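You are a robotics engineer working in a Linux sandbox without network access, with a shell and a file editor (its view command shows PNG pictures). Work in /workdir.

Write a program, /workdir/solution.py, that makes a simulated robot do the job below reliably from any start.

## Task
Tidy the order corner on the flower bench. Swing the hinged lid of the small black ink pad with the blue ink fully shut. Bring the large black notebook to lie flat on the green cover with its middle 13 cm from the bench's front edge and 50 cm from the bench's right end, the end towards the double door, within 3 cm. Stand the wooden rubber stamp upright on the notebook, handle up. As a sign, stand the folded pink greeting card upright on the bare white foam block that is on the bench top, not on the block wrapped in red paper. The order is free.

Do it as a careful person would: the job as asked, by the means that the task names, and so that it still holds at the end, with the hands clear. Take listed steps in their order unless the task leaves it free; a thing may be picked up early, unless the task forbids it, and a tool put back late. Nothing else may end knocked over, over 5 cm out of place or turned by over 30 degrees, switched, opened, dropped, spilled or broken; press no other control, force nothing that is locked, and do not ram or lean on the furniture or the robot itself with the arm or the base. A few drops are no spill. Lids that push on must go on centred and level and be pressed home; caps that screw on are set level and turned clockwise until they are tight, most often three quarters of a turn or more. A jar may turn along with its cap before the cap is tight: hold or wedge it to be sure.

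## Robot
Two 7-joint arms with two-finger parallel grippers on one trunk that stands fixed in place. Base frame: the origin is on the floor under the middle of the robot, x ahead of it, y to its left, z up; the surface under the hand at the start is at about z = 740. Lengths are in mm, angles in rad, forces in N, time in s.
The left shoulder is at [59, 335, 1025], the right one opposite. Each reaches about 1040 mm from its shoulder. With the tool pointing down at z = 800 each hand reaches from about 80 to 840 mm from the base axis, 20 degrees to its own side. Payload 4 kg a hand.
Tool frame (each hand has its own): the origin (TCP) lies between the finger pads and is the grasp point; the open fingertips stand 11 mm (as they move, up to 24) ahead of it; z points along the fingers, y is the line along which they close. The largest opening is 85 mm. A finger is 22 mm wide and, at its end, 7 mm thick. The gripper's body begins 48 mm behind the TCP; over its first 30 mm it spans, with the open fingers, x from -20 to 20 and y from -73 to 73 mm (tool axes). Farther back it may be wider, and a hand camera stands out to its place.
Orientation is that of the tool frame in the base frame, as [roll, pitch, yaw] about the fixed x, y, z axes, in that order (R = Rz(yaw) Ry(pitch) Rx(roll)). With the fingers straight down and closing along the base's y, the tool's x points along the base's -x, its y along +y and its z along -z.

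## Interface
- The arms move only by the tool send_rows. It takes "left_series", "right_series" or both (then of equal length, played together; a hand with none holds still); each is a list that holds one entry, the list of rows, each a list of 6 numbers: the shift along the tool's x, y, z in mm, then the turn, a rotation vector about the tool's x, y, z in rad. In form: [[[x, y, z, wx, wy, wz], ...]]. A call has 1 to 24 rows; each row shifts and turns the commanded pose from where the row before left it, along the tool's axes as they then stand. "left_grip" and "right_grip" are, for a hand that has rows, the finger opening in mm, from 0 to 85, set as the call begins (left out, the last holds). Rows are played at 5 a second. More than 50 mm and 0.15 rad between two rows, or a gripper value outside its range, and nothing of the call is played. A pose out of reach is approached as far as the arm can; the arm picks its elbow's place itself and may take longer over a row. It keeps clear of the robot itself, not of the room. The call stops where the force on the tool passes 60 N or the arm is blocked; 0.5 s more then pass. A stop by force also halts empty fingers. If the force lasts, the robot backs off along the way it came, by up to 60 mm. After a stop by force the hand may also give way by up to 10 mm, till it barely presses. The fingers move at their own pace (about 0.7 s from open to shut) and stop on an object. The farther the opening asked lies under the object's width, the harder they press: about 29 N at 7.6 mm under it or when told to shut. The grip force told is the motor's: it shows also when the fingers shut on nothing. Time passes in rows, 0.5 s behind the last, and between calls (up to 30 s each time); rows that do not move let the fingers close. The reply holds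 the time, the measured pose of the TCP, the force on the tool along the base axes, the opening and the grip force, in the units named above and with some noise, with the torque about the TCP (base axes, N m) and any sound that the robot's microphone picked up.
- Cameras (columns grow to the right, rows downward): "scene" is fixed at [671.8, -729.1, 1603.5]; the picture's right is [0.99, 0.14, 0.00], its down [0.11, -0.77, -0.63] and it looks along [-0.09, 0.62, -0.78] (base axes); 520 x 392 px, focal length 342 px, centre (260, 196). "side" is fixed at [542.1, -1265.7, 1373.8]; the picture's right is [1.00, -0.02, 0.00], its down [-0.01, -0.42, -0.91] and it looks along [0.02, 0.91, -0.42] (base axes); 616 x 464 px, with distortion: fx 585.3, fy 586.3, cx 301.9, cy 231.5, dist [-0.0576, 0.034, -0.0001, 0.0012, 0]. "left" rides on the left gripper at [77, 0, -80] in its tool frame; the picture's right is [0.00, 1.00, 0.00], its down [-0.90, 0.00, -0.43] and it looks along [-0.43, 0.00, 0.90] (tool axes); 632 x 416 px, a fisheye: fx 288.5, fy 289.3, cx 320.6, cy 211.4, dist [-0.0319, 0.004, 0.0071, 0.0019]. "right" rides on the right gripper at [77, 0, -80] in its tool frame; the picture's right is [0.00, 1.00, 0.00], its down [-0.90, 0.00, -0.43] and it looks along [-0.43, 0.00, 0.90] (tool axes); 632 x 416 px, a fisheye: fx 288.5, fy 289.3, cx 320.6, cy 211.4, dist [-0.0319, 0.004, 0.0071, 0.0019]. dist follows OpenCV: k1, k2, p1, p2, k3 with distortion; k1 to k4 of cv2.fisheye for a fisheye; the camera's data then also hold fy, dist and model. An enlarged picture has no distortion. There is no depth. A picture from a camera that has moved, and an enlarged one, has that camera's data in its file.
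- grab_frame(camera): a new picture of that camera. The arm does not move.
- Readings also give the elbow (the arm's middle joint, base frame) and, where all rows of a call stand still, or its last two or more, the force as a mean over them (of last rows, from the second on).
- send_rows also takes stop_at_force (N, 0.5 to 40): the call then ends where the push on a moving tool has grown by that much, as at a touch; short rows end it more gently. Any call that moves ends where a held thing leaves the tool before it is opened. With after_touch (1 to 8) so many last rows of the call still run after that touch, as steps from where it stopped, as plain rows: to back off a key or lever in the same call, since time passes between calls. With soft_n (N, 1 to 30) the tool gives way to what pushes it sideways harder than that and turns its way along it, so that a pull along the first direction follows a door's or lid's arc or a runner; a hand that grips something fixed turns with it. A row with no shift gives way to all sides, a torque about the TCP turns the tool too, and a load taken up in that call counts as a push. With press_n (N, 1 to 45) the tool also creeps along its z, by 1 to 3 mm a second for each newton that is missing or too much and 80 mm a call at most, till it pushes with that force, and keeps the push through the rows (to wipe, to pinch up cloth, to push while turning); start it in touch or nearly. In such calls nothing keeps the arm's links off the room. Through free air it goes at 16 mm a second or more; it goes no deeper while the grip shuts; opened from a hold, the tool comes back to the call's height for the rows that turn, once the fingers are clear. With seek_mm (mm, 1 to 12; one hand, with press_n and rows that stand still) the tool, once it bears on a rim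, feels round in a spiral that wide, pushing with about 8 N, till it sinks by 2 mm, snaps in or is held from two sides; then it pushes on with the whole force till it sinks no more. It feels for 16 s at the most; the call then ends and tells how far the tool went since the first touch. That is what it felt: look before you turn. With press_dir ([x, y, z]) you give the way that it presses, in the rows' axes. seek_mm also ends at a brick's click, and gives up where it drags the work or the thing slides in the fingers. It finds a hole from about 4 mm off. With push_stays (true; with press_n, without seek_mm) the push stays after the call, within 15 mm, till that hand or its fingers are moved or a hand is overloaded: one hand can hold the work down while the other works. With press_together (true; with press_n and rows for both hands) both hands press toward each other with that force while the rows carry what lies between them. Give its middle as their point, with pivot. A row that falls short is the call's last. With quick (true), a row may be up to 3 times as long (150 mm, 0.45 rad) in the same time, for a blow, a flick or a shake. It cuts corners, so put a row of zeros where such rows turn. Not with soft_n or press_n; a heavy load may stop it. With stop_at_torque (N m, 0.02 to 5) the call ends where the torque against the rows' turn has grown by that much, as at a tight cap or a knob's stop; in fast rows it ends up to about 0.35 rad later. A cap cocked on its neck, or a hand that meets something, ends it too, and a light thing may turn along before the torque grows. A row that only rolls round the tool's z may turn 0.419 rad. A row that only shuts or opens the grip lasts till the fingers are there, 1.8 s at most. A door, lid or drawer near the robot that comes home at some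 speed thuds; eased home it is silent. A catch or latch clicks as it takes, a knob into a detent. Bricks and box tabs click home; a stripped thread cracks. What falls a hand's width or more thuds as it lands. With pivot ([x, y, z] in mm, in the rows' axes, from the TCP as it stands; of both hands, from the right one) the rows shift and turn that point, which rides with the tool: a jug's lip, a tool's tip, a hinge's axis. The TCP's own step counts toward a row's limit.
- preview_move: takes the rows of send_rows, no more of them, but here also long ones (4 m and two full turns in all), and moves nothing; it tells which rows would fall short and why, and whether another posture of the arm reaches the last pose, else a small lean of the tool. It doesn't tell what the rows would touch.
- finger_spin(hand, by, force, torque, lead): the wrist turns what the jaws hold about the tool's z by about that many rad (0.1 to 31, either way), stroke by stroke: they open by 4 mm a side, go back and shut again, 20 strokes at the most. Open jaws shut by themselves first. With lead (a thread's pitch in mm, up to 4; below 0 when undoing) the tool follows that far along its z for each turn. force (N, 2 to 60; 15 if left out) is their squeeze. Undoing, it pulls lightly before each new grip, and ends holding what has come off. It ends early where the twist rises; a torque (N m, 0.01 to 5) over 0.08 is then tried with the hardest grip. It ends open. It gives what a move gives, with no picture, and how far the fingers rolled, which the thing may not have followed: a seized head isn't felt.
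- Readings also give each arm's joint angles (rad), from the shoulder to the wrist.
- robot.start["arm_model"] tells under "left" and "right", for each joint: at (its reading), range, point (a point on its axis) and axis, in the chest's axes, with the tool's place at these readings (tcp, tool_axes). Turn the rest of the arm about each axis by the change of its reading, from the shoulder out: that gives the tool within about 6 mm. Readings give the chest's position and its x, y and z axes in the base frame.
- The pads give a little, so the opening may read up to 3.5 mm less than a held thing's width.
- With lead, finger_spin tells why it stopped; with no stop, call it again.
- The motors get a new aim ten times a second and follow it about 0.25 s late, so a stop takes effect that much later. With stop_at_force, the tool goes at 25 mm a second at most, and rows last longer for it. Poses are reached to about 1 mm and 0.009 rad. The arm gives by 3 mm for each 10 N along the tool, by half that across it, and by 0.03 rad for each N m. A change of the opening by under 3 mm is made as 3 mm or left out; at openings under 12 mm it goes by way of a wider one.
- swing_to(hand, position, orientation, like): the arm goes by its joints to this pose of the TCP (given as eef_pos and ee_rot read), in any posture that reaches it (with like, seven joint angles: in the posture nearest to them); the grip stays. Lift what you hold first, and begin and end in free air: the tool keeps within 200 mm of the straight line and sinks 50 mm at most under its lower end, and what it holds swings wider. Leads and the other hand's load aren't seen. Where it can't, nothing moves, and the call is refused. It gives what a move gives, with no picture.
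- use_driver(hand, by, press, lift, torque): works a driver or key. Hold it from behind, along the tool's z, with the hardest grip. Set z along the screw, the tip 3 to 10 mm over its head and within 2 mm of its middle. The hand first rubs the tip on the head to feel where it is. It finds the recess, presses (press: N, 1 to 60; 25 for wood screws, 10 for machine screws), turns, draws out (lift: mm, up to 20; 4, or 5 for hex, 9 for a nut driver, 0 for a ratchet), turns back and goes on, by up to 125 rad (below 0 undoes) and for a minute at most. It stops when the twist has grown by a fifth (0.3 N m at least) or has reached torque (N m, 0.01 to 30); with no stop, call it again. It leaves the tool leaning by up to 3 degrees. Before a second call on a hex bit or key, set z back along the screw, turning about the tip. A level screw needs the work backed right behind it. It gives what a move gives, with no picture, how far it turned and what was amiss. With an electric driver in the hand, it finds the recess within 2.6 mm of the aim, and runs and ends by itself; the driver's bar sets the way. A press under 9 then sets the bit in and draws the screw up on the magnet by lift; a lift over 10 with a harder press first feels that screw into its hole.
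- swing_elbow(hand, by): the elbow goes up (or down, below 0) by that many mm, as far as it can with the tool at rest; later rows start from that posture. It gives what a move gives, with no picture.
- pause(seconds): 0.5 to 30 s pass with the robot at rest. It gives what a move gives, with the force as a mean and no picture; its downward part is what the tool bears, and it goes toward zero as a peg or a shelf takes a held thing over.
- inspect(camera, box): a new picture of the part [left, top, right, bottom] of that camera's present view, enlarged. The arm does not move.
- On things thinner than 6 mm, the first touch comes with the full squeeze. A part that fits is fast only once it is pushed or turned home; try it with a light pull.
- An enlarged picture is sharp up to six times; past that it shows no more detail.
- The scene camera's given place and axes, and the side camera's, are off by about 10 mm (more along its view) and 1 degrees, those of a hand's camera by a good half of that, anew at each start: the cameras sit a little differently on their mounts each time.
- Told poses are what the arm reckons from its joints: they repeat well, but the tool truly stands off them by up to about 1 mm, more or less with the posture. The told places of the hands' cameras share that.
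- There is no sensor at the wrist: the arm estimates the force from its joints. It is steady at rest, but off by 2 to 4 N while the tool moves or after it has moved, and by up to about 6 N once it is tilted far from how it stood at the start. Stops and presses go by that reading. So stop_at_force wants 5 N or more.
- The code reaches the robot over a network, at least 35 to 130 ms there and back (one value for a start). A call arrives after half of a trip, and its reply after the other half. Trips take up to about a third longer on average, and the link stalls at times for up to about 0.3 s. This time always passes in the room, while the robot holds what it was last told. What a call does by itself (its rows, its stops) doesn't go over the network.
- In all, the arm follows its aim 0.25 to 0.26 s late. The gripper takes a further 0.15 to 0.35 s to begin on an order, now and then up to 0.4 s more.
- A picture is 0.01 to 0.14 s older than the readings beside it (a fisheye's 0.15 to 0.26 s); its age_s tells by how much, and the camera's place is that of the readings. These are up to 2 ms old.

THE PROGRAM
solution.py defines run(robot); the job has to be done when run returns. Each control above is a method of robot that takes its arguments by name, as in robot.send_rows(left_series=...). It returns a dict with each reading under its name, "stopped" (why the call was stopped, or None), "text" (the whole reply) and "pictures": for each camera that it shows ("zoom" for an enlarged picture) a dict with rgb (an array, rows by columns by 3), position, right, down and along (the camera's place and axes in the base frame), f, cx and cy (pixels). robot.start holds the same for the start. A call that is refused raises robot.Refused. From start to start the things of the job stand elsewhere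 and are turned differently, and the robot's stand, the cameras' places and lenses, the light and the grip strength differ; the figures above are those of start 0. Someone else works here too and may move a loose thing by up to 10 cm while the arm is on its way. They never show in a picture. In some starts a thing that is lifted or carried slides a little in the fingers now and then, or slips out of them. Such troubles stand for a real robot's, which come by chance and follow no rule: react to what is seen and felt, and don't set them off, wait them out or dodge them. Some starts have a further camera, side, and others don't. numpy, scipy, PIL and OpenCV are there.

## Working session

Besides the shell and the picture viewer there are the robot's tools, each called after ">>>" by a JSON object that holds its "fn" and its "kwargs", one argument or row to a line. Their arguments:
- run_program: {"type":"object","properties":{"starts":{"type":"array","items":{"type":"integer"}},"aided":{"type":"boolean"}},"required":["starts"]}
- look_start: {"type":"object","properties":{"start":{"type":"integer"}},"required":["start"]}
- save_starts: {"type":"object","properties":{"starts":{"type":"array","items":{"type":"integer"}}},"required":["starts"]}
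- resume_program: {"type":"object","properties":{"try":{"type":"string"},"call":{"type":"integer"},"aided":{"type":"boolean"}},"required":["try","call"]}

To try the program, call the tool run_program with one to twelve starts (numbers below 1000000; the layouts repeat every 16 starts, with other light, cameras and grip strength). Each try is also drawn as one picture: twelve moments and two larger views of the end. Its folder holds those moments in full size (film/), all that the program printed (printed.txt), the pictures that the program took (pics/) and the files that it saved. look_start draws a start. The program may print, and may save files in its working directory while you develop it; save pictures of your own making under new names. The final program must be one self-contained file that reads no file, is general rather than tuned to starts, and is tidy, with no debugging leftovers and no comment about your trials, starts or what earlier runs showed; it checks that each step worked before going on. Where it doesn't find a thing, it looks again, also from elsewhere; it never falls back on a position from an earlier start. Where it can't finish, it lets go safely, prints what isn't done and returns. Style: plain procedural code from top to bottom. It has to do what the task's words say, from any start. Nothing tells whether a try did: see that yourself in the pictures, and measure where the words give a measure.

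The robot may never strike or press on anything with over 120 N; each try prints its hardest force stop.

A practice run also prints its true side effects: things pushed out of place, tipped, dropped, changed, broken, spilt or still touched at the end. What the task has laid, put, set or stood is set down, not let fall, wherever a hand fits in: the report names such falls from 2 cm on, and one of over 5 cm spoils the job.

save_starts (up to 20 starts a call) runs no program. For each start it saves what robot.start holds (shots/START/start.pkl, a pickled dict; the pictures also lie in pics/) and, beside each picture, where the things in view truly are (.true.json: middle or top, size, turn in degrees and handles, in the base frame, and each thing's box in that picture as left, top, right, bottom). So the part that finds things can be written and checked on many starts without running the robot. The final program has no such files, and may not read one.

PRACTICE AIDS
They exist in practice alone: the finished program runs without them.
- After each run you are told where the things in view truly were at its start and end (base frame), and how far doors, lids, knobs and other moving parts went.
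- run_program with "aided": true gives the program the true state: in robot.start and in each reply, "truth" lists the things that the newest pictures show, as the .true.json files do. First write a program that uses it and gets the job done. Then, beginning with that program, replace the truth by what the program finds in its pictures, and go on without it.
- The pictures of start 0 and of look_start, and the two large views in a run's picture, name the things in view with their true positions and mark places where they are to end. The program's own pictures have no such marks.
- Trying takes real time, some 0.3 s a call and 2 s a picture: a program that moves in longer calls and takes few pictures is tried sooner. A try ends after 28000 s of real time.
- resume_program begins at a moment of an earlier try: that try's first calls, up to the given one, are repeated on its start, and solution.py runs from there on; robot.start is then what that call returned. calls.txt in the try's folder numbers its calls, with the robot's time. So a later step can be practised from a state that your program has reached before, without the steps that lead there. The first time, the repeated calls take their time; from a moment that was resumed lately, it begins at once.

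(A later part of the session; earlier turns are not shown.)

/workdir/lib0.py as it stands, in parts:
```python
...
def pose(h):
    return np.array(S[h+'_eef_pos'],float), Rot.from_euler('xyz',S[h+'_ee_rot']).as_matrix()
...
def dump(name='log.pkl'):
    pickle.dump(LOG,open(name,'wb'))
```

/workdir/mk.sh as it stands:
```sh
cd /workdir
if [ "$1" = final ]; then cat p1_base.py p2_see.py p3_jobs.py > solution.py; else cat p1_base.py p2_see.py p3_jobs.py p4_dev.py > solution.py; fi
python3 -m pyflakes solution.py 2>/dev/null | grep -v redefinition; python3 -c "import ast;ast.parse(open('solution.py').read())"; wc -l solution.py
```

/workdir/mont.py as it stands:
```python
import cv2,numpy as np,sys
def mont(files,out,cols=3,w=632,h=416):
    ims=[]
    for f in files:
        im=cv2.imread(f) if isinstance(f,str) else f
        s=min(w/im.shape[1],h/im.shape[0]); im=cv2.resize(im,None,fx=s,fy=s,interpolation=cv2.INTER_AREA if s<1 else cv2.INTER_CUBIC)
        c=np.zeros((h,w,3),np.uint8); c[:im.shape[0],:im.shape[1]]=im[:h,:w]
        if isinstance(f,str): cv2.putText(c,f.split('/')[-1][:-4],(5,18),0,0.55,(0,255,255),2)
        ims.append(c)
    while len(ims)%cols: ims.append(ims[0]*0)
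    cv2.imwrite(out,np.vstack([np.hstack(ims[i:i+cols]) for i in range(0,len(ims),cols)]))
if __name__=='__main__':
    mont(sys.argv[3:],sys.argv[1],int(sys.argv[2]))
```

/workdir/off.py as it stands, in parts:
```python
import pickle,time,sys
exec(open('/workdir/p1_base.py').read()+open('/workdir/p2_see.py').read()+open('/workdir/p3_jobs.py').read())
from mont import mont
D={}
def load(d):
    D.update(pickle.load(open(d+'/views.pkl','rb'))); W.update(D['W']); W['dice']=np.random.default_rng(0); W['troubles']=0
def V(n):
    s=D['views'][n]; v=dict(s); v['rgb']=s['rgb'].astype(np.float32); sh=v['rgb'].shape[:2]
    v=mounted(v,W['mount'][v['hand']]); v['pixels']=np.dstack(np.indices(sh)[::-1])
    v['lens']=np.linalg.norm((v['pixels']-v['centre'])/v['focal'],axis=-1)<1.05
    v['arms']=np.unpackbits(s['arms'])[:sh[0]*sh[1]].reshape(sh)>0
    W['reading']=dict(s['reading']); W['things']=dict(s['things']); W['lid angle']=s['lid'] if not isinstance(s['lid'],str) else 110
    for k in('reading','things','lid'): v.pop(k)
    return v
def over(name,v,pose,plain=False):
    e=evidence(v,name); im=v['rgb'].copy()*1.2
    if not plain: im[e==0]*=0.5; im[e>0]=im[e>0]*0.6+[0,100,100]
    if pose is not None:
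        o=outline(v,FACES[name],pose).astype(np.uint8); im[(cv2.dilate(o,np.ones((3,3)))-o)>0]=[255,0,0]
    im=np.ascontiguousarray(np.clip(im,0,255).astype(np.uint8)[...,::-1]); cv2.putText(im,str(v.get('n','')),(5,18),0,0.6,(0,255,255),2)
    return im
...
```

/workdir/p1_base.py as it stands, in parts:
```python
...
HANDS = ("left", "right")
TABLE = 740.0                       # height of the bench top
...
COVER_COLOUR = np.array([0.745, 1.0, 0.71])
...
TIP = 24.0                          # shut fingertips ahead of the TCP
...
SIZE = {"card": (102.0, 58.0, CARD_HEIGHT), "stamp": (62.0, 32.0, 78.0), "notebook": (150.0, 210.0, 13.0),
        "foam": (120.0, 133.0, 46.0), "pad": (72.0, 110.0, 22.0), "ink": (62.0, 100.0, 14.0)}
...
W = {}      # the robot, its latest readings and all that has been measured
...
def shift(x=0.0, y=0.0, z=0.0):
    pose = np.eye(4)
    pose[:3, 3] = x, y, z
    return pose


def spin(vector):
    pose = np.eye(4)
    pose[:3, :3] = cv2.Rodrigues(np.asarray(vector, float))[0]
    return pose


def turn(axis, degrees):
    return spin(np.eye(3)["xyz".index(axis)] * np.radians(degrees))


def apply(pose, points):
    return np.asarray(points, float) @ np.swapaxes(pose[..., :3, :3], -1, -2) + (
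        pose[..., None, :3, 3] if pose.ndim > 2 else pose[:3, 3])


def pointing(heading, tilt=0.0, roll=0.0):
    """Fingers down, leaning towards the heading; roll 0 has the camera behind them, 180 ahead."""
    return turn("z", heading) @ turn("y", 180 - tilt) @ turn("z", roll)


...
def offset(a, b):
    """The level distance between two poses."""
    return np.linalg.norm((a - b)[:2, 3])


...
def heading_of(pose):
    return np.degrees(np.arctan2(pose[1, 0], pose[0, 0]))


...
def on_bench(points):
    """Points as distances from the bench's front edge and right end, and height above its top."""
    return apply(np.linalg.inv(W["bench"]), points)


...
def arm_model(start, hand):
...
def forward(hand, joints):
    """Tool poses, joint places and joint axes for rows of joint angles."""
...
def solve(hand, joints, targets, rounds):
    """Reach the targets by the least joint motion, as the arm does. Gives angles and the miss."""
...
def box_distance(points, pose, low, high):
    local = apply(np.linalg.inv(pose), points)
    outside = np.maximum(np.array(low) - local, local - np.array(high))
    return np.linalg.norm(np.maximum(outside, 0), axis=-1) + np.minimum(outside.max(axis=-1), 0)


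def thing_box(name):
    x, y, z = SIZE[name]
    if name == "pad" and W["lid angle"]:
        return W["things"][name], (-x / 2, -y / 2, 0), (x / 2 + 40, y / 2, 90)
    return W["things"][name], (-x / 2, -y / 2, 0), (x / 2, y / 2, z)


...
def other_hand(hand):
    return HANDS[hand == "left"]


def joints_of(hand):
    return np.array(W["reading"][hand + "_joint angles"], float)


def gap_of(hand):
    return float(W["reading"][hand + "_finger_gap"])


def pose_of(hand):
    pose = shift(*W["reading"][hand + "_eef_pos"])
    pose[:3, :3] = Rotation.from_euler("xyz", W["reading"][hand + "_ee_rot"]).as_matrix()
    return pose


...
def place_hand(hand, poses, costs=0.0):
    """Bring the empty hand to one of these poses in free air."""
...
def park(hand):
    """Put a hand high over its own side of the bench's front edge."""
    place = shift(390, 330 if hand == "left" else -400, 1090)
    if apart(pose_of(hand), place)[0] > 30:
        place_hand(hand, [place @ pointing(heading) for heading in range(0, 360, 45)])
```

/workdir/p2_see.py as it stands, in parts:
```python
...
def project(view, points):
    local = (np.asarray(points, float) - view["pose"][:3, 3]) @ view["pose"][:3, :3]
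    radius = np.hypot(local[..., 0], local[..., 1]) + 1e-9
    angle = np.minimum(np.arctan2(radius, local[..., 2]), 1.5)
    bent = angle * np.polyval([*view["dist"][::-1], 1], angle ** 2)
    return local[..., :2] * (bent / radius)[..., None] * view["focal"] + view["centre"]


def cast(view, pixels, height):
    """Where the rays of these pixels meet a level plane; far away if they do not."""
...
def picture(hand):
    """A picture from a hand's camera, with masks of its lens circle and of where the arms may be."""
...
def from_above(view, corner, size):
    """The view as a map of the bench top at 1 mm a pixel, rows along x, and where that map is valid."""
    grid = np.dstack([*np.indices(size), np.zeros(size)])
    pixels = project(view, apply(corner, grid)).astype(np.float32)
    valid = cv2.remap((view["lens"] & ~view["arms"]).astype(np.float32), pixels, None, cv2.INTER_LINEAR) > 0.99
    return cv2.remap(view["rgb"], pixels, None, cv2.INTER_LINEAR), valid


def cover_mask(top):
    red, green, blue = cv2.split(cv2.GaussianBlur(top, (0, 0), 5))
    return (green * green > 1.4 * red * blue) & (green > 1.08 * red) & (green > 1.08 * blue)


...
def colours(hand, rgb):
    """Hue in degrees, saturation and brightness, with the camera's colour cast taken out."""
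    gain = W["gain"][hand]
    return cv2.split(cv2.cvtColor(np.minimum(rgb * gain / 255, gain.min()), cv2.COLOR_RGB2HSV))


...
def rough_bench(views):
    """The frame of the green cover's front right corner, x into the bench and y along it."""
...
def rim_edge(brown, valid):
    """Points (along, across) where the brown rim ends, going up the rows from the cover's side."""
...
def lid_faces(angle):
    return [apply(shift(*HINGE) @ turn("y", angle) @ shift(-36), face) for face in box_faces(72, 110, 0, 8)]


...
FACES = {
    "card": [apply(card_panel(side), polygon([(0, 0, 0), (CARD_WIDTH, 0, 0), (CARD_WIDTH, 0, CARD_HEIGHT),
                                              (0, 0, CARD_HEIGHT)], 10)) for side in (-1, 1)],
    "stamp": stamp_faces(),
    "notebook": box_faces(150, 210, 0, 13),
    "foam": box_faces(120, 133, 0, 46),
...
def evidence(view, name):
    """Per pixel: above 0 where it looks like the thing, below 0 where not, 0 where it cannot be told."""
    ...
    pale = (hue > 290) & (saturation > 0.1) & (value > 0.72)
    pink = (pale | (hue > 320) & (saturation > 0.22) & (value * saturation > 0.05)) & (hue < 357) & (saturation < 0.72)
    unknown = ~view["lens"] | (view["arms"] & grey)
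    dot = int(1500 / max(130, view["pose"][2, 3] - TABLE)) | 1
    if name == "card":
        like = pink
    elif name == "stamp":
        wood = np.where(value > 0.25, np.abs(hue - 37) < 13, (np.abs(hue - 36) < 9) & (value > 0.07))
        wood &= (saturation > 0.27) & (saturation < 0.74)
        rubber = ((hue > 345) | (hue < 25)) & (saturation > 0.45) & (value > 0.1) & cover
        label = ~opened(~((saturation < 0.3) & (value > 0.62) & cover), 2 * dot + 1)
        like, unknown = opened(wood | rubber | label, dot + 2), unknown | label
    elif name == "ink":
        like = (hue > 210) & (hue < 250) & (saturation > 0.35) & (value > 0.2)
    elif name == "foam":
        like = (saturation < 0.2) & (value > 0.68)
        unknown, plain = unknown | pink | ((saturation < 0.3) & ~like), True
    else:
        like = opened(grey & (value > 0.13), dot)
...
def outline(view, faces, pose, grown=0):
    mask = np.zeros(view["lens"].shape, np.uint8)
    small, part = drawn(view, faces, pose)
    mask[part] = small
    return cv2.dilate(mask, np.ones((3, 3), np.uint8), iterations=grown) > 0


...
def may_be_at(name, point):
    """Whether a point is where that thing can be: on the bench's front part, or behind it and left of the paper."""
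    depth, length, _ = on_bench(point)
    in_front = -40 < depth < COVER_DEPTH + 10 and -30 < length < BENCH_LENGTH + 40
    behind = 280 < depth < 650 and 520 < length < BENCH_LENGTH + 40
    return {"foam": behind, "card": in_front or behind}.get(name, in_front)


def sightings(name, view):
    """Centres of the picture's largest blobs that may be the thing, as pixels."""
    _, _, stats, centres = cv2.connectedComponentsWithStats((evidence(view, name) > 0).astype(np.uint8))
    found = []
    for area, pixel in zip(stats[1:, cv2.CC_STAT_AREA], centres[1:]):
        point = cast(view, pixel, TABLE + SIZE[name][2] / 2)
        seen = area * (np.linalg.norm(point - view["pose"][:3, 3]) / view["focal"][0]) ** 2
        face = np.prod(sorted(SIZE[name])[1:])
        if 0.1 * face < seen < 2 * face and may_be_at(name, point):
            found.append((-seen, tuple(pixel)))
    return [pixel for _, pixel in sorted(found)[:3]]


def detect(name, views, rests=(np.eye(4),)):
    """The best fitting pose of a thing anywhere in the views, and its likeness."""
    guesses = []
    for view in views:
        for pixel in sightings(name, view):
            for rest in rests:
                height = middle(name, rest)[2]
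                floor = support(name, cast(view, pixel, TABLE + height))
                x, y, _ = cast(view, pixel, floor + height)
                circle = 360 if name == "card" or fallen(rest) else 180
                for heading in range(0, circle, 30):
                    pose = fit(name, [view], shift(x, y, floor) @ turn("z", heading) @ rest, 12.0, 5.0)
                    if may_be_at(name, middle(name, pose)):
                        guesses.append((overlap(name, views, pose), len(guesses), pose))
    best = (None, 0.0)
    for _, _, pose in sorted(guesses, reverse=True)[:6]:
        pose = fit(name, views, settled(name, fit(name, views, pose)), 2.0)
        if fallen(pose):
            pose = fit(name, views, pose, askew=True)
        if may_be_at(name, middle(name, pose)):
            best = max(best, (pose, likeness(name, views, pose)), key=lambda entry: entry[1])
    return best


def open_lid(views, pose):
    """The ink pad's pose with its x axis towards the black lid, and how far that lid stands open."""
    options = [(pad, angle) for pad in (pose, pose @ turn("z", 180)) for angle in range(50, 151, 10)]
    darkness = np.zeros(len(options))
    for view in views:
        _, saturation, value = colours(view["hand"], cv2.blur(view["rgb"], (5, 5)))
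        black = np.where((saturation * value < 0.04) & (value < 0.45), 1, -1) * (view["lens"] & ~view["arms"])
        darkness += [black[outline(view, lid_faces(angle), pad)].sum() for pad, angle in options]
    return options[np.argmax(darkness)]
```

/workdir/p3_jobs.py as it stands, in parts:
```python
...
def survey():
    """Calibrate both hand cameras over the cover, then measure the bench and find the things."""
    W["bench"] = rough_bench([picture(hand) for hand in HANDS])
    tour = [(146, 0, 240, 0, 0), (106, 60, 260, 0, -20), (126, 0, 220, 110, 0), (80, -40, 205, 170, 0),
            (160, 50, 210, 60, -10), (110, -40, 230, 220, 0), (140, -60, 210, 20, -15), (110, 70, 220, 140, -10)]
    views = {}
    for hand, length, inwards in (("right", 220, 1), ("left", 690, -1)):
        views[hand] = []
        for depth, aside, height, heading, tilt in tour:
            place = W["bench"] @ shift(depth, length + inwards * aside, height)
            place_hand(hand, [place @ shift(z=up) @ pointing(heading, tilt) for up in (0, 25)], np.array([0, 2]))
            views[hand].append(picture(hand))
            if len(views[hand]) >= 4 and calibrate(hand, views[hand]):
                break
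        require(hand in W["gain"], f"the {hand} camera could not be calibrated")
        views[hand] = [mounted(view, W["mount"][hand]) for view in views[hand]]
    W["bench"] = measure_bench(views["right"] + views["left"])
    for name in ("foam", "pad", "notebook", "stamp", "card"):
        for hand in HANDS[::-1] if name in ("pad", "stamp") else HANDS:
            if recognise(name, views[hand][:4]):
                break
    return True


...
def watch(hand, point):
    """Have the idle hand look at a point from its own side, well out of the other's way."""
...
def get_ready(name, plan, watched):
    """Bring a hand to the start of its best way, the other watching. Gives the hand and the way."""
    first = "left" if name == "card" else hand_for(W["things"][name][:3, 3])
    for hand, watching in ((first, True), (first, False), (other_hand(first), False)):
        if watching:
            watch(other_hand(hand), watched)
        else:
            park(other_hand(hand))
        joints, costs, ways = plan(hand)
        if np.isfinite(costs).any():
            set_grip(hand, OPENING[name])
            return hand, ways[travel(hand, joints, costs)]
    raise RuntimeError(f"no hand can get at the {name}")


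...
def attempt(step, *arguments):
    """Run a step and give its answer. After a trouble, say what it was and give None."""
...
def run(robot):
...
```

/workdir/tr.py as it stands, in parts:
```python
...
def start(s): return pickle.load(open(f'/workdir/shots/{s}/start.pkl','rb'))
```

View /workdir/v/a.png

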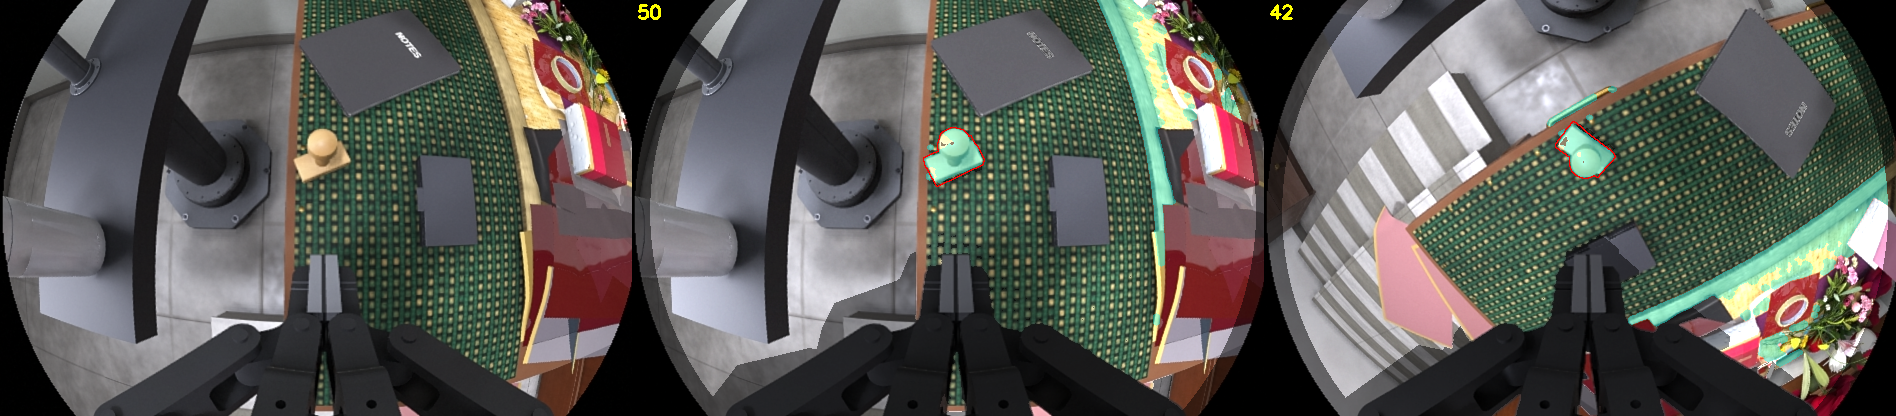

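```bash
cd /workdir && python3 - <<'EOF'
s=open('p2_see.py').read()
s=s.replace('''        wood &= (saturation > 0.27) & (saturation < 0.74)
''','''        wood &= (saturation > 0.27) & (saturation < 0.74)
        wood |= (value > 0.8) & (np.abs(hue - 44) < 20) & (saturation > 0.2)
''')
open('p2_see.py','w').write(s)
EOF
cat > t_shots.py <<'EOF'
# detection in the start pictures of the saved starts
import sys,re,glob,os,json
from multiprocessing import Pool
exec(open('/workdir/off.py').read().split("if __name__")[0])
N={"card":"greeting card","stamp":"rubber stamp","notebook":"notebook","foam":"foam block","ink":"ink pad"}
class Fake:
    def __init__(s,st): s.st=st
    def grab_frame(s,camera): return {"pictures":s.st["pictures"]}
def one(d):
    st=pickle.load(open(d+'/start.pkl','rb')); out=[]
    W.clear(); W.update({"robot":Fake(st),"reading":dict(st),"things":{},"gain":{},"lid angle":0,"arm":{h:arm_model(st,h) for h in HANDS},"mount":{h:np.zeros(6) for h in HANDS}})
    T={t['name']:t for c in('scene','left','right') for t in (lambda j:j if isinstance(j,list) else j['things'])(json.load(open(d+f'/pics/000_{c}.true.json')))}
    c=T['green bench cover']['top']; W['bench']=shift(c[0]-130,c[1]-456,740)
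    vs={h:picture(h) for h in HANDS}; rb=rough_bench(list(vs.values())); out.append(('bench',d,'-',1,(rb-W['bench'])[:2,3],heading_of(rb),0,0))
    for h,v in vs.items():
        top,valid=from_above(v,W['bench'],(300,900)); m=cv2.erode((cover_mask(top)&valid).astype(np.uint8),np.ones((21,21)))>0
        C=cv2.blur(top,(21,21))[m]; W['gain'][h]=(COVER_COLOUR/np.median(C/C[:,1:2],axis=0)).astype(np.float32); lev=np.median(C[:,1])
        for name in N:
            t=T[N[name]]; ctr=np.array(t['centre'],float); px=project(v,ctr)
            if not(40<px[0]<592 and 25<px[1]<390) or v['arms'][int(px[1]),int(px[0])] or np.linalg.norm((px-v['centre'])/v['focal'])>0.85: continue
            p,l=detect(name,[v])
            e=np.full(2,999.) if p is None else (apply(p,(9.5,11.3,0)) if name=='card' else p[:3,3])[:2]-ctr[:2]
            val=cv2.blur(colours(h,v['rgb'])[2],(7,7))[int(px[1]),int(px[0])]
            out.append((name,d,h,l,e,0,lev,val))
    return out
if __name__=='__main__':
    with Pool(2) as p: R=[x for o in p.map(one,sorted(glob.glob('shots/*')),1) for x in o]
    pickle.dump(R,open('shots.pkl','wb'))
    for g in ['bench']+list(N):
        r=[x for x in R if x[0]==g]; l=np.array([x[3] for x in r]); e=np.array([np.linalg.norm(x[4]) for x in r])
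        print(g,len(r),'like',np.percentile(l,[0,5,50]).round(2),'err',np.percentile(e,[50,95,100]).round(),'val',np.percentile([x[7] for x in r],[0,5,50,100]).round(2))
        print('   ',[(x[1][6:],x[2][0],round(float(x[3]),2),int(np.linalg.norm(x[4])),int(x[6])) for x in sorted(r,key=lambda x:x[3]-np.linalg.norm(x[4])/200)[:6]])
    print('bench turn',np.percentile([x[5] for x in R if x[0]=='bench'],[0,50,100]).round(1), np.percentile([x[4] for x in R if x[0]=='bench'],[0,50,100],axis=0).round())
EOF
time OMP_NUM_THREADS=1 python3 t_shots.py
```

```text
bench 96 like [1. 1. 1.] err [15. 26. 30.] val [0. 0. 0. 0.]
    [('1050', '-', 1.0, 29, 0), ('10', '-', 1.0, 27, 0), ('1055', '-', 1.0, 27, 0), ('1062', '-', 1.0, 27, 0), ('1000', '-', 1.0, 26, 0), ('1003', '-', 1.0, 25, 0)]
card 91 like [0.93 0.99 1.  ] err [ 7. 16. 66.] val [0.09 0.18 0.63 1.  ]
    [('1024', 'l', 1.0, 65, 57), ('1072', 'l', 1.0, 51, 69), ('1011', 'l', 1.0, 23, 54), ('10', 'l', 0.93, 6, 80), ('1000', 'l', 0.96, 11, 59), ('14', 'l', 1.0, 18, 57)]
stamp 100 like [0.38 0.86 0.99] err [  8.  19. 778.] val [0.26 0.34 0.56 0.99]
    [('12', 'l', 0.73, 778, 58), ('1054', 'r', 0.38, 121, 57), ('1069', 'r', 0.69, 138, 63), ('1018', 'l', 0.87, 19, 62), ('1053', 'r', 0.82, 9, 53), ('1021', 'r', 0.83, 5, 62)]
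notebook 183 like [0.89 0.97 1.  ] err [ 7. 15. 21.] val [0.2  0.23 0.29 0.49]
    [('1073', 'l', 0.89, 7, 64), ('1037', 'l', 0.91, 10, 58), ('8', 'r', 0.98, 20, 70), ('1029', 'r', 0.98, 20, 55), ('3', 'r', 0.98, 20, 58), ('1050', 'r', 0.98, 16, 61)]
foam 95 like [0.92 0.99 1.  ] err [ 8. 19. 23.] val [0.82 0.85 0.93 1.  ]
    [('1011', 'l', 0.99, 21, 54), ('1079', 'r', 0.92, 7, 89), ('14', 'l', 1.0, 22, 57), ('1048', 'l', 1.0, 21, 66), ('1017', 'r', 1.0, 21, 54), ('1023', 'l', 0.98, 17, 59)]
ink 177 like [0.95 1.   1.  ] err [ 7. 15. 27.] val [0.42 0.48 0.6  0.89]
    [('1023', 'l', 1.0, 27, 59), ('1009', 'r', 0.95, 11, 86), ('1069', 'l', 1.0, 19, 66), ('1013', 'r', 1.0, 19, 51), ('1044', 'l', 1.0, 16, 61), ('1000', 'l', 1.0, 16, 59)]
bench turn [-0.5  0.   0.6] [[ -2. -17.]
 [ 10.  10.]
 [ 23.  24.]]
real	3m55.252s
user	7m24.381s
sys	0m12.111s
```

```bash
cd /workdir && cat > t_shot1.py <<'EOF'
exec(open('/workdir/t_shots.py').read().split("if __name__=='__main__':\n    with")[0])
ims=[]
for a in sys.argv[1:]:
    s,h,name=a.split(':'); h={'l':'left','r':'right'}[h]; one('shots/'+s); v=picture(h); p,l=detect(name,[v]); ims.append(over(name,v,p))
mont(ims,'v/a.png',3)
EOF
python3 t_shot1.py 12:l:stamp 1054:r:stamp 1069:r:stamp
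```

```text
(no output)
```

View /workdir/v/a.png

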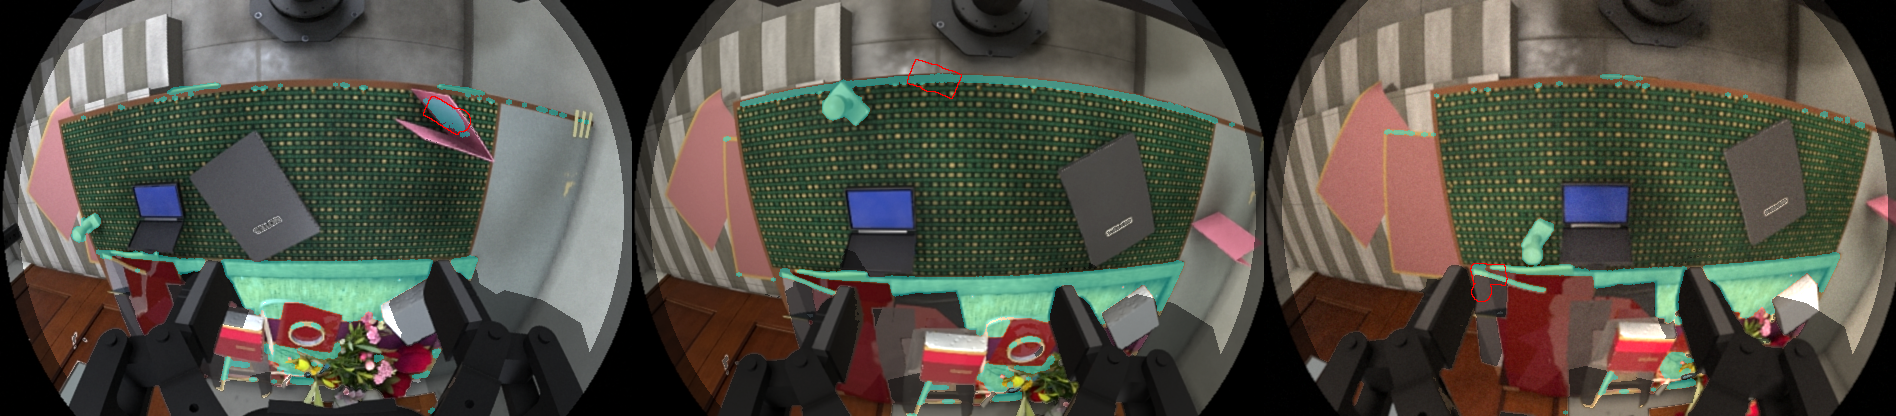

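```bash
cd /workdir && python3 - <<'EOF'
s=open('p2_see.py').read()
s=s.replace('''& (saturation > 0.45) & (value > 0.1) & cover
''','''& (saturation > 0.45) & (value > 0.1) & cover & ~pink
''')
a=s.index('def sightings'); b=s.index('def detect')
s=s[:a]+'''def sightings(name, view):
    """Centres of the picture's largest blobs that may be the thing, as pixels."""
    signs, face, found = evidence(view, name), np.prod(sorted(SIZE[name])[1:]), {}
    for mask in (signs > 0, signs == 1):
        _, _, stats, centres = cv2.connectedComponentsWithStats(mask.astype(np.uint8))
        for area, pixel in zip(stats[1:, cv2.CC_STAT_AREA], centres[1:]):
            point = cast(view, pixel, TABLE + SIZE[name][2] / 2)
            seen = area * (np.linalg.norm(point - view["pose"][:3, 3]) / view["focal"][0]) ** 2
            if 0.1 * face < seen < 2 * face and may_be_at(name, point):
                if all(np.linalg.norm(pixel - other) > 8 for other in found):
                    found[tuple(pixel)] = seen
    return sorted(found, key=found.get, reverse=True)[:4]


'''+s[b:]
open('p2_see.py','w').write(s)
s=open('p3_jobs.py').read()
s=s.replace('''    views = {}
    for hand, length, inwards in''','''    changes = np.array([(up, swivel, share) for up in (0, 25) for swivel in (0, -25, 25) for share in (0, 0.5, 1)])
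    views = {}
    for hand, length, inwards in''')
s=s.replace('''            place_hand(hand, [place @ shift(z=up) @ pointing(heading, tilt) for up in (0, 25)], np.array([0, 2]))
''','''            poses = [place @ shift(z=up) @ pointing(heading + swivel, tilt * (1 - share)) for up, swivel, share in changes]
            place_hand(hand, poses, np.abs(changes) @ (0.08, 0.08, 4))
''')
s=s.replace('''        if watching:
            watch(other_hand(hand), watched)
        else:
            park(other_hand(hand))
''','''        if watching:
            attempt(watch, other_hand(hand), watched)
        else:
            attempt(park, other_hand(hand))
''')
open('p3_jobs.py','w').write(s)
EOF
cat t_plan.py | head -50; OMP_NUM_THREADS=1 python3 t_like.py old/p2_015.py 010,013,014 stamp
```

```text
from off import *
mode=sys.argv[1]; N=int(sys.argv[2])
load('runs/008_start10'); V(18); base=dict(W['things']); bench=W['bench']; rng=np.random.default_rng(int(sys.argv[3]))
W['at work']=None; W['lid angle']=0
class Fake:
    def swing_to(self,hand,position,like,orientation): return {'stopped':None,hand+'_joint angles':like,hand+'_eef_pos':position,hand+'_ee_rot':orientation}
    def pause(self,seconds): return {}
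    def send_rows(self,**a): return {k[:-4]+'finger_gap':v for k,v in a.items() if k.endswith('grip')}
W['robot']=Fake(); good=0; T=time.time()
for k in range(N):
    V(0); W['lid angle']=0
    off=shift(*rng.choice([-50,0,50],2)*[0.5,1]-[25,0]); W['bench']=off@bench; W['things']={n:off@p for n,p in base.items()}
    name='card' if 'card' in mode else 'stamp'; rest=np.eye(4)
    if 'fall' in mode:
        rest=FALLEN[name][int(mode[-1])]
        if name=='card' and rng.random()<.5: rest=rest@shift(z=148)@turn('x',180)
    W['things']['notebook']=off@(shift(500,-20,740) if name=='card' else shift(512,-30,740))@turn('z',-60)
    if name=='stamp': W['things']['card']=off@shift(859,276,786)
    while 1:
        h=rng.uniform(-180,180)
        if name=='card': xy=(rng.uniform(430,690),rng.uniform(200,600)) if 'fall' not in mode else (rng.uniform(460,800),rng.uniform(200,560))
        else: xy=(rng.uniform(405,690),rng.uniform(-515,-170 if 'fall' not in mode else 0))
        pose=off@shift(*xy,740)@turn('z',h)@rest
        if 'fall' in mode: pose=shift(z=max(support(name,middle(name,pose))-740,12*(box_distance(middle(name,pose)*[1,1,0]+[0,0,745],*room_boxes()[2])<20)))@pose
        pts=apply(pose,np.concatenate(FACES[name]))
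        if box_distance(pts,*thing_box('pad')).min()>12 and box_distance(pts,*thing_box('foam')).min()>5: break
    W['things'][name]=pose; below='foam' if name=='card' else 'notebook'; t0=time.time(); out=[]
    for step in range(4):
        try:
            hand,way=get_ready(name,lambda s:plan_transfer(s,name,below,()),top_of(below))
        except RuntimeError as e: out.append('ERR '+str(e)[:12]); break
        W['things'][name]=way[1]
        if rests_on(name,below): out.append('OK '+hand[0]); good+=1; break
        out.append('%s %s h%.0f'%('lay' if fallen(way[1]) else 'stand',hand[0],heading_of(way[1]))); park(hand)
    if len(sys.argv)>4 or not out[-1].startswith('OK') or len(out)>2: print(off[:2,3],np.round(xy),round(h),out,'%.0fs'%(time.time()-t0),flush=True)
print(mode,'good',good,'of',N,'%.0fs'%(time.time()-T))
stamp 631 old [0.64 0.74 0.96] new [0.64 0.74 0.96] worse: [('014_start106', 118, 0.88, 0.88), ('013_start106', 150, 0.97, 0.97), ('014_start106', 116, 0.92, 0.92), ('014_start106', 109, 0.97, 0.97)]
```

```bash
cd /workdir && cat > t_dry.py <<'EOF'
# whole job on the arm model alone, perception replaced by the truth, over random stands and layouts
import sys,os,io,contextlib
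from multiprocessing import Pool
exec(open('/workdir/off.py').read().split("if __name__")[0])
S={}
def rd(hand,j):
    p=forward(hand,np.array([j]))[0][0]
    return {hand+'_joint angles':list(j),hand+'_eef_pos':p[:3,3],hand+'_ee_rot':Rotation.from_matrix(p[:3,:3]).as_euler('xyz')}
class Fake:
    class Refused(Exception): pass
    def swing_to(s,hand,position,like,orientation): return dict(rd(hand,like),stopped=None)
    def pause(s,seconds): return {}
    def send_rows(s,**a):
        hand='left' if 'left_series' in a else 'right'; at=pose_of(hand); j=joints_of(hand); stop=None
        for r in a[hand+'_series'][0]:
            at=at@shift(*r[:3])@spin(r[3:])
            if any(r):
                j=solve(hand,j[None],at[None],4)[0][0]; lo,hi=W['arm'][hand]['range'].T; j=np.clip(j,lo,hi)
            tip=apply(at,[(-11,0,TIP),(11,0,TIP)])[:,2].min()
            if a.get('stop_at_force')==6 and not W['held'] and tip<TABLE+(22 if offset(at,W['things']['pad'])<50 else 13)+0.5: stop='touch'; break
        out=dict(rd(hand,j),stopped=stop)
        if hand+'_grip' in a:
            g=a[hand+'_grip']
            if g==0 and W['at work']: g=1.2 if gap_of(hand)<30 else 31.5
            out[hand+'_finger_gap']=g
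        return out
def picture(hand): return {'pose':pose_of(hand)@shift(77,0,-80),'hand':hand}
def mounted(v,m): return v
def rough_bench(v): return S['bench']@shift(*S['rng'].uniform((-2,-17),(23,24)))
def measure_bench(v): return S['bench']
def calibrate(hand,views):
    if len(views)>=S['views']: W['gain'][hand]=1; return True
def recognise(name,views):
    W['things'].setdefault(name,S['things'][name])
    if name=='pad' and not W['lid felt shut']: W['lid angle']=110
    return True
def still_there(name,views): return True
def hold_now(hand,name,hold,views):
    W['things'][name]=pose_of(hand)@np.linalg.inv(hold); return hold
def one(seed):
    rng=np.random.default_rng(seed); st=pickle.load(open('shots/%d/start.pkl'%(seed%16),'rb')); robot=Fake(); robot.start=st; U=rng.uniform
    B=shift(U(320,440),U(-590,-480),740); S.update(bench=B,rng=rng,views=rng.choice([4,4,8]))
    while 1:
        P={'pad':[198,270,0],'foam':[478,806,-54],'notebook':[U(90,210),U(470,730),-60],'stamp':[U(35,270),U(25,330),U(0,360)],'card':[U(50,260),U(750,1050),U(0,360)]}
        if rng.random()<0.7:
            moved=str(rng.choice(list(P))); a=U(0,6.28); r=U(30,100); P[moved][0]+=r*np.cos(a); P[moved][1]+=r*np.sin(a); P[moved][2]+=U(-20,20)
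        else: moved=''
        W['things']=T={n:B@shift(p[0],p[1])@turn('z',p[2]) for n,p in P.items()}; W['lid angle']=110; W['bench']=B
        pts={n:np.concatenate([apply(T[n],f) for f in FACES[n]]+([apply(T[n],f) for f in lid_faces(110)] if n=='pad' else [])) for n in T}
        if all(box_distance(pts[a],*thing_box(b)).min()>10 for a in T for b in T if a!=b) and all(on_bench(pts[n])[:,:2].min()>0 for n in T) and all(on_bench(pts[n])[:,0].max()<335 for n in('pad','notebook','stamp')) and 365<on_bench(pts['foam'])[:,0].min() and on_bench(pts['foam'])[:,0].max()<600: break
    S['things']=dict(T); f=io.StringIO(); t=time.time()
    with contextlib.redirect_stdout(f): run(robot)
    L=f.getvalue().strip().split('\n')
    if len(L)>1 or L[0]!='All done.': print(seed,B[:2,3].round(),moved,np.round(P[moved]) if moved else '',{l:L.count(l) for l in L},flush=True)
    return L[-1]=='All done.'
if __name__=='__main__':
    with Pool(2) as p: R=p.map(one,eval(sys.argv[1]),1)
    print(sum(R),'of',len(R))
EOF
time OMP_NUM_THREADS=1 timeout 570 python3 t_dry.py "range(30)"
```

```text
30 of 30
real	4m44.175s
user	9m4.100s
sys	0m1.269s
```

```bash
cd /workdir && OMP_NUM_THREADS=1 python3 t_dry.py "range(30,330)" > dry1.txt 2>&1; cat dry1.txt
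```

```text
Still running in the background as job /tmp/bash_jobs.1000/f647688dd6a0 (pid 6210).
```

```bash
cd /workdir && cat dry1.txt; cat > t_margin.py <<'EOF'
import sys,re,glob,os
exec(open('/workdir/off.py').read().split("if __name__")[0])
def scores(views,pose,new):
    options=[(pad,a) for pad in (pose,pose@turn('z',180)) for a in range(50,151,10)]; dk=np.zeros(22); ar=np.zeros(22)
    for view in views:
        _,s,v=colours(view['hand'],cv2.blur(view['rgb'],(5,5)))
        black=np.where(((s<0.2)|(s*v<0.04))&(v<0.7) if new else (s*v<0.04)&(v<0.45),1,-1)*(view['lens']&~view['arms'])
        dk+=[black[outline(view,lid_faces(a),p)].sum() for p,a in options]; ar+=[outline(view,lid_faces(a),p).sum() for p,a in options]
    return round(float(dk[:11].max()/ar[6]),2),round(float(dk[11:].max()/ar[6]),2),50+10*int(dk[:11].argmax())
A=[]
for d in sorted(glob.glob('runs/0[01][059]_*')):
    if not os.path.exists(d+'/views.pkl'): continue
    load(d)
    if len(W['gain'])<2: continue
    T=open(d+'/trace.txt').read(); ids=eval(re.search(r'detect ink (\[.*?\])',T)[1]); ids2=eval(re.search(r'detect foam (\[.*?\])',T)[1])
    vs=[V(n) for n in ids]; vl=[V(n) for n in ids2]; pad=D['views'][ids2[-1]+5]['things']['pad']
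    corner=W['bench']@shift(-30,-30); f=e=0; sat=[]
    for v in vs+vl:
        top,valid=from_above(v,corner,(340,920)); h,s,_=colours(v['hand'],cv2.GaussianBlur(top,(0,0),.8)); br=(h>8)&(h<32)&(s>.36)
        f+=len(rim_edge(br[:60],valid[:60])); e+=len(rim_edge(br.T[:60],valid.T[:60]))
        m=valid[33:38,40:880]
        if m.sum()>300: sat.append((np.median(s[33:38,40:880][m]),np.median(h[33:38,40:880][m])))
    sat=np.array(sat); A.append((f,e,sat[:,0].min(),sat[:,1].min(),sat[:,1].max(),*scores(vs,pad,0),*scores(vs,pad,1)))
np.set_printoptions(suppress=True,linewidth=150); print('front end sat hue- hue+ | old right wrong angle | new'); print(np.percentile(A,[0,10,50,90,100],axis=0).round(2))
EOF
python3 t_margin.py
```

```text
51 [ 433. -556.] pad [137. 253.  -3.] {'shut_lid: no hand can get at the pad': 6, 'All done.': 1}
front end sat hue- hue+ | old right wrong angle | new
[[446.    66.     0.45  18.58  22.19   0.39  -0.34 110.     0.55  -0.32 110.  ]
 [494.4   77.6    0.47  20.61  22.6    0.67  -0.3  110.     0.86  -0.29 110.  ]
 [543.    92.     0.49  22.11  23.53   0.97  -0.26 110.     0.98  -0.26 110.  ]
 [567.8  109.8    0.51  22.94  25.29   0.99  -0.19 110.     0.99  -0.19 118.  ]
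 [591.   119.     0.51  24.06  26.05   1.02  -0.17 120.     1.02  -0.16 120.  ]]
```

```bash
cd /workdir && python3 - <<'EOF'
s=open('p2_see.py').read()
s=s.replace('''        black = np.where((saturation * value < 0.04) & (value < 0.45), 1, -1) * (view["lens"] & ~view["arms"])
''','''        black = ((saturation < 0.2) | (saturation * value < 0.04)) & (value < 0.7)
        signs = np.where(black, 1, -1) * (view["lens"] & ~view["arms"])
''').replace("darkness += [black[outline","darkness += [signs[outline")
open('p2_see.py','w').write(s)
EOF
sleep 560; cat dry1.txt
```

```text
51 [ 433. -556.] pad [137. 253.  -3.] {'shut_lid: no hand can get at the pad': 6, 'All done.': 1}
```

```bash
cd /workdir && cat dry1.txt | cut -c1-300
```

```text
51 [ 433. -556.] pad [137. 253.  -3.] {'shut_lid: no hand can get at the pad': 6, 'All done.': 1}
300 of 300
```

```bash
cd /workdir && sh mk.sh && awk 'length>120{print FILENAME": "FNR": "length}' p1_base.py p2_see.py p3_jobs.py; cat > chk.py <<'EOF'
# compact check of a run's traces
import sys,re,glob
for d in sorted(glob.glob('runs/%s_*'%sys.argv[1]),key=lambda s:int(s.split('start')[1])):
    T=open(d+'/trace.txt').read(); o={}
    for m in re.finditer(r'still_there (\w+) \[.*?\] True \[(.*?)\]',T): o.setdefault(m[1],[]).append(max(eval('['+m[2]+']')))
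    print(d[5:],{k[:4]:min(v) for k,v in o.items()},'cal',T.count('calibrate'),'det',min(map(float,re.findall(r'rests1 (\S+)',T))))
EOF
```

```text
1381 solution.py
p3_jobs.py: 82: 123
```

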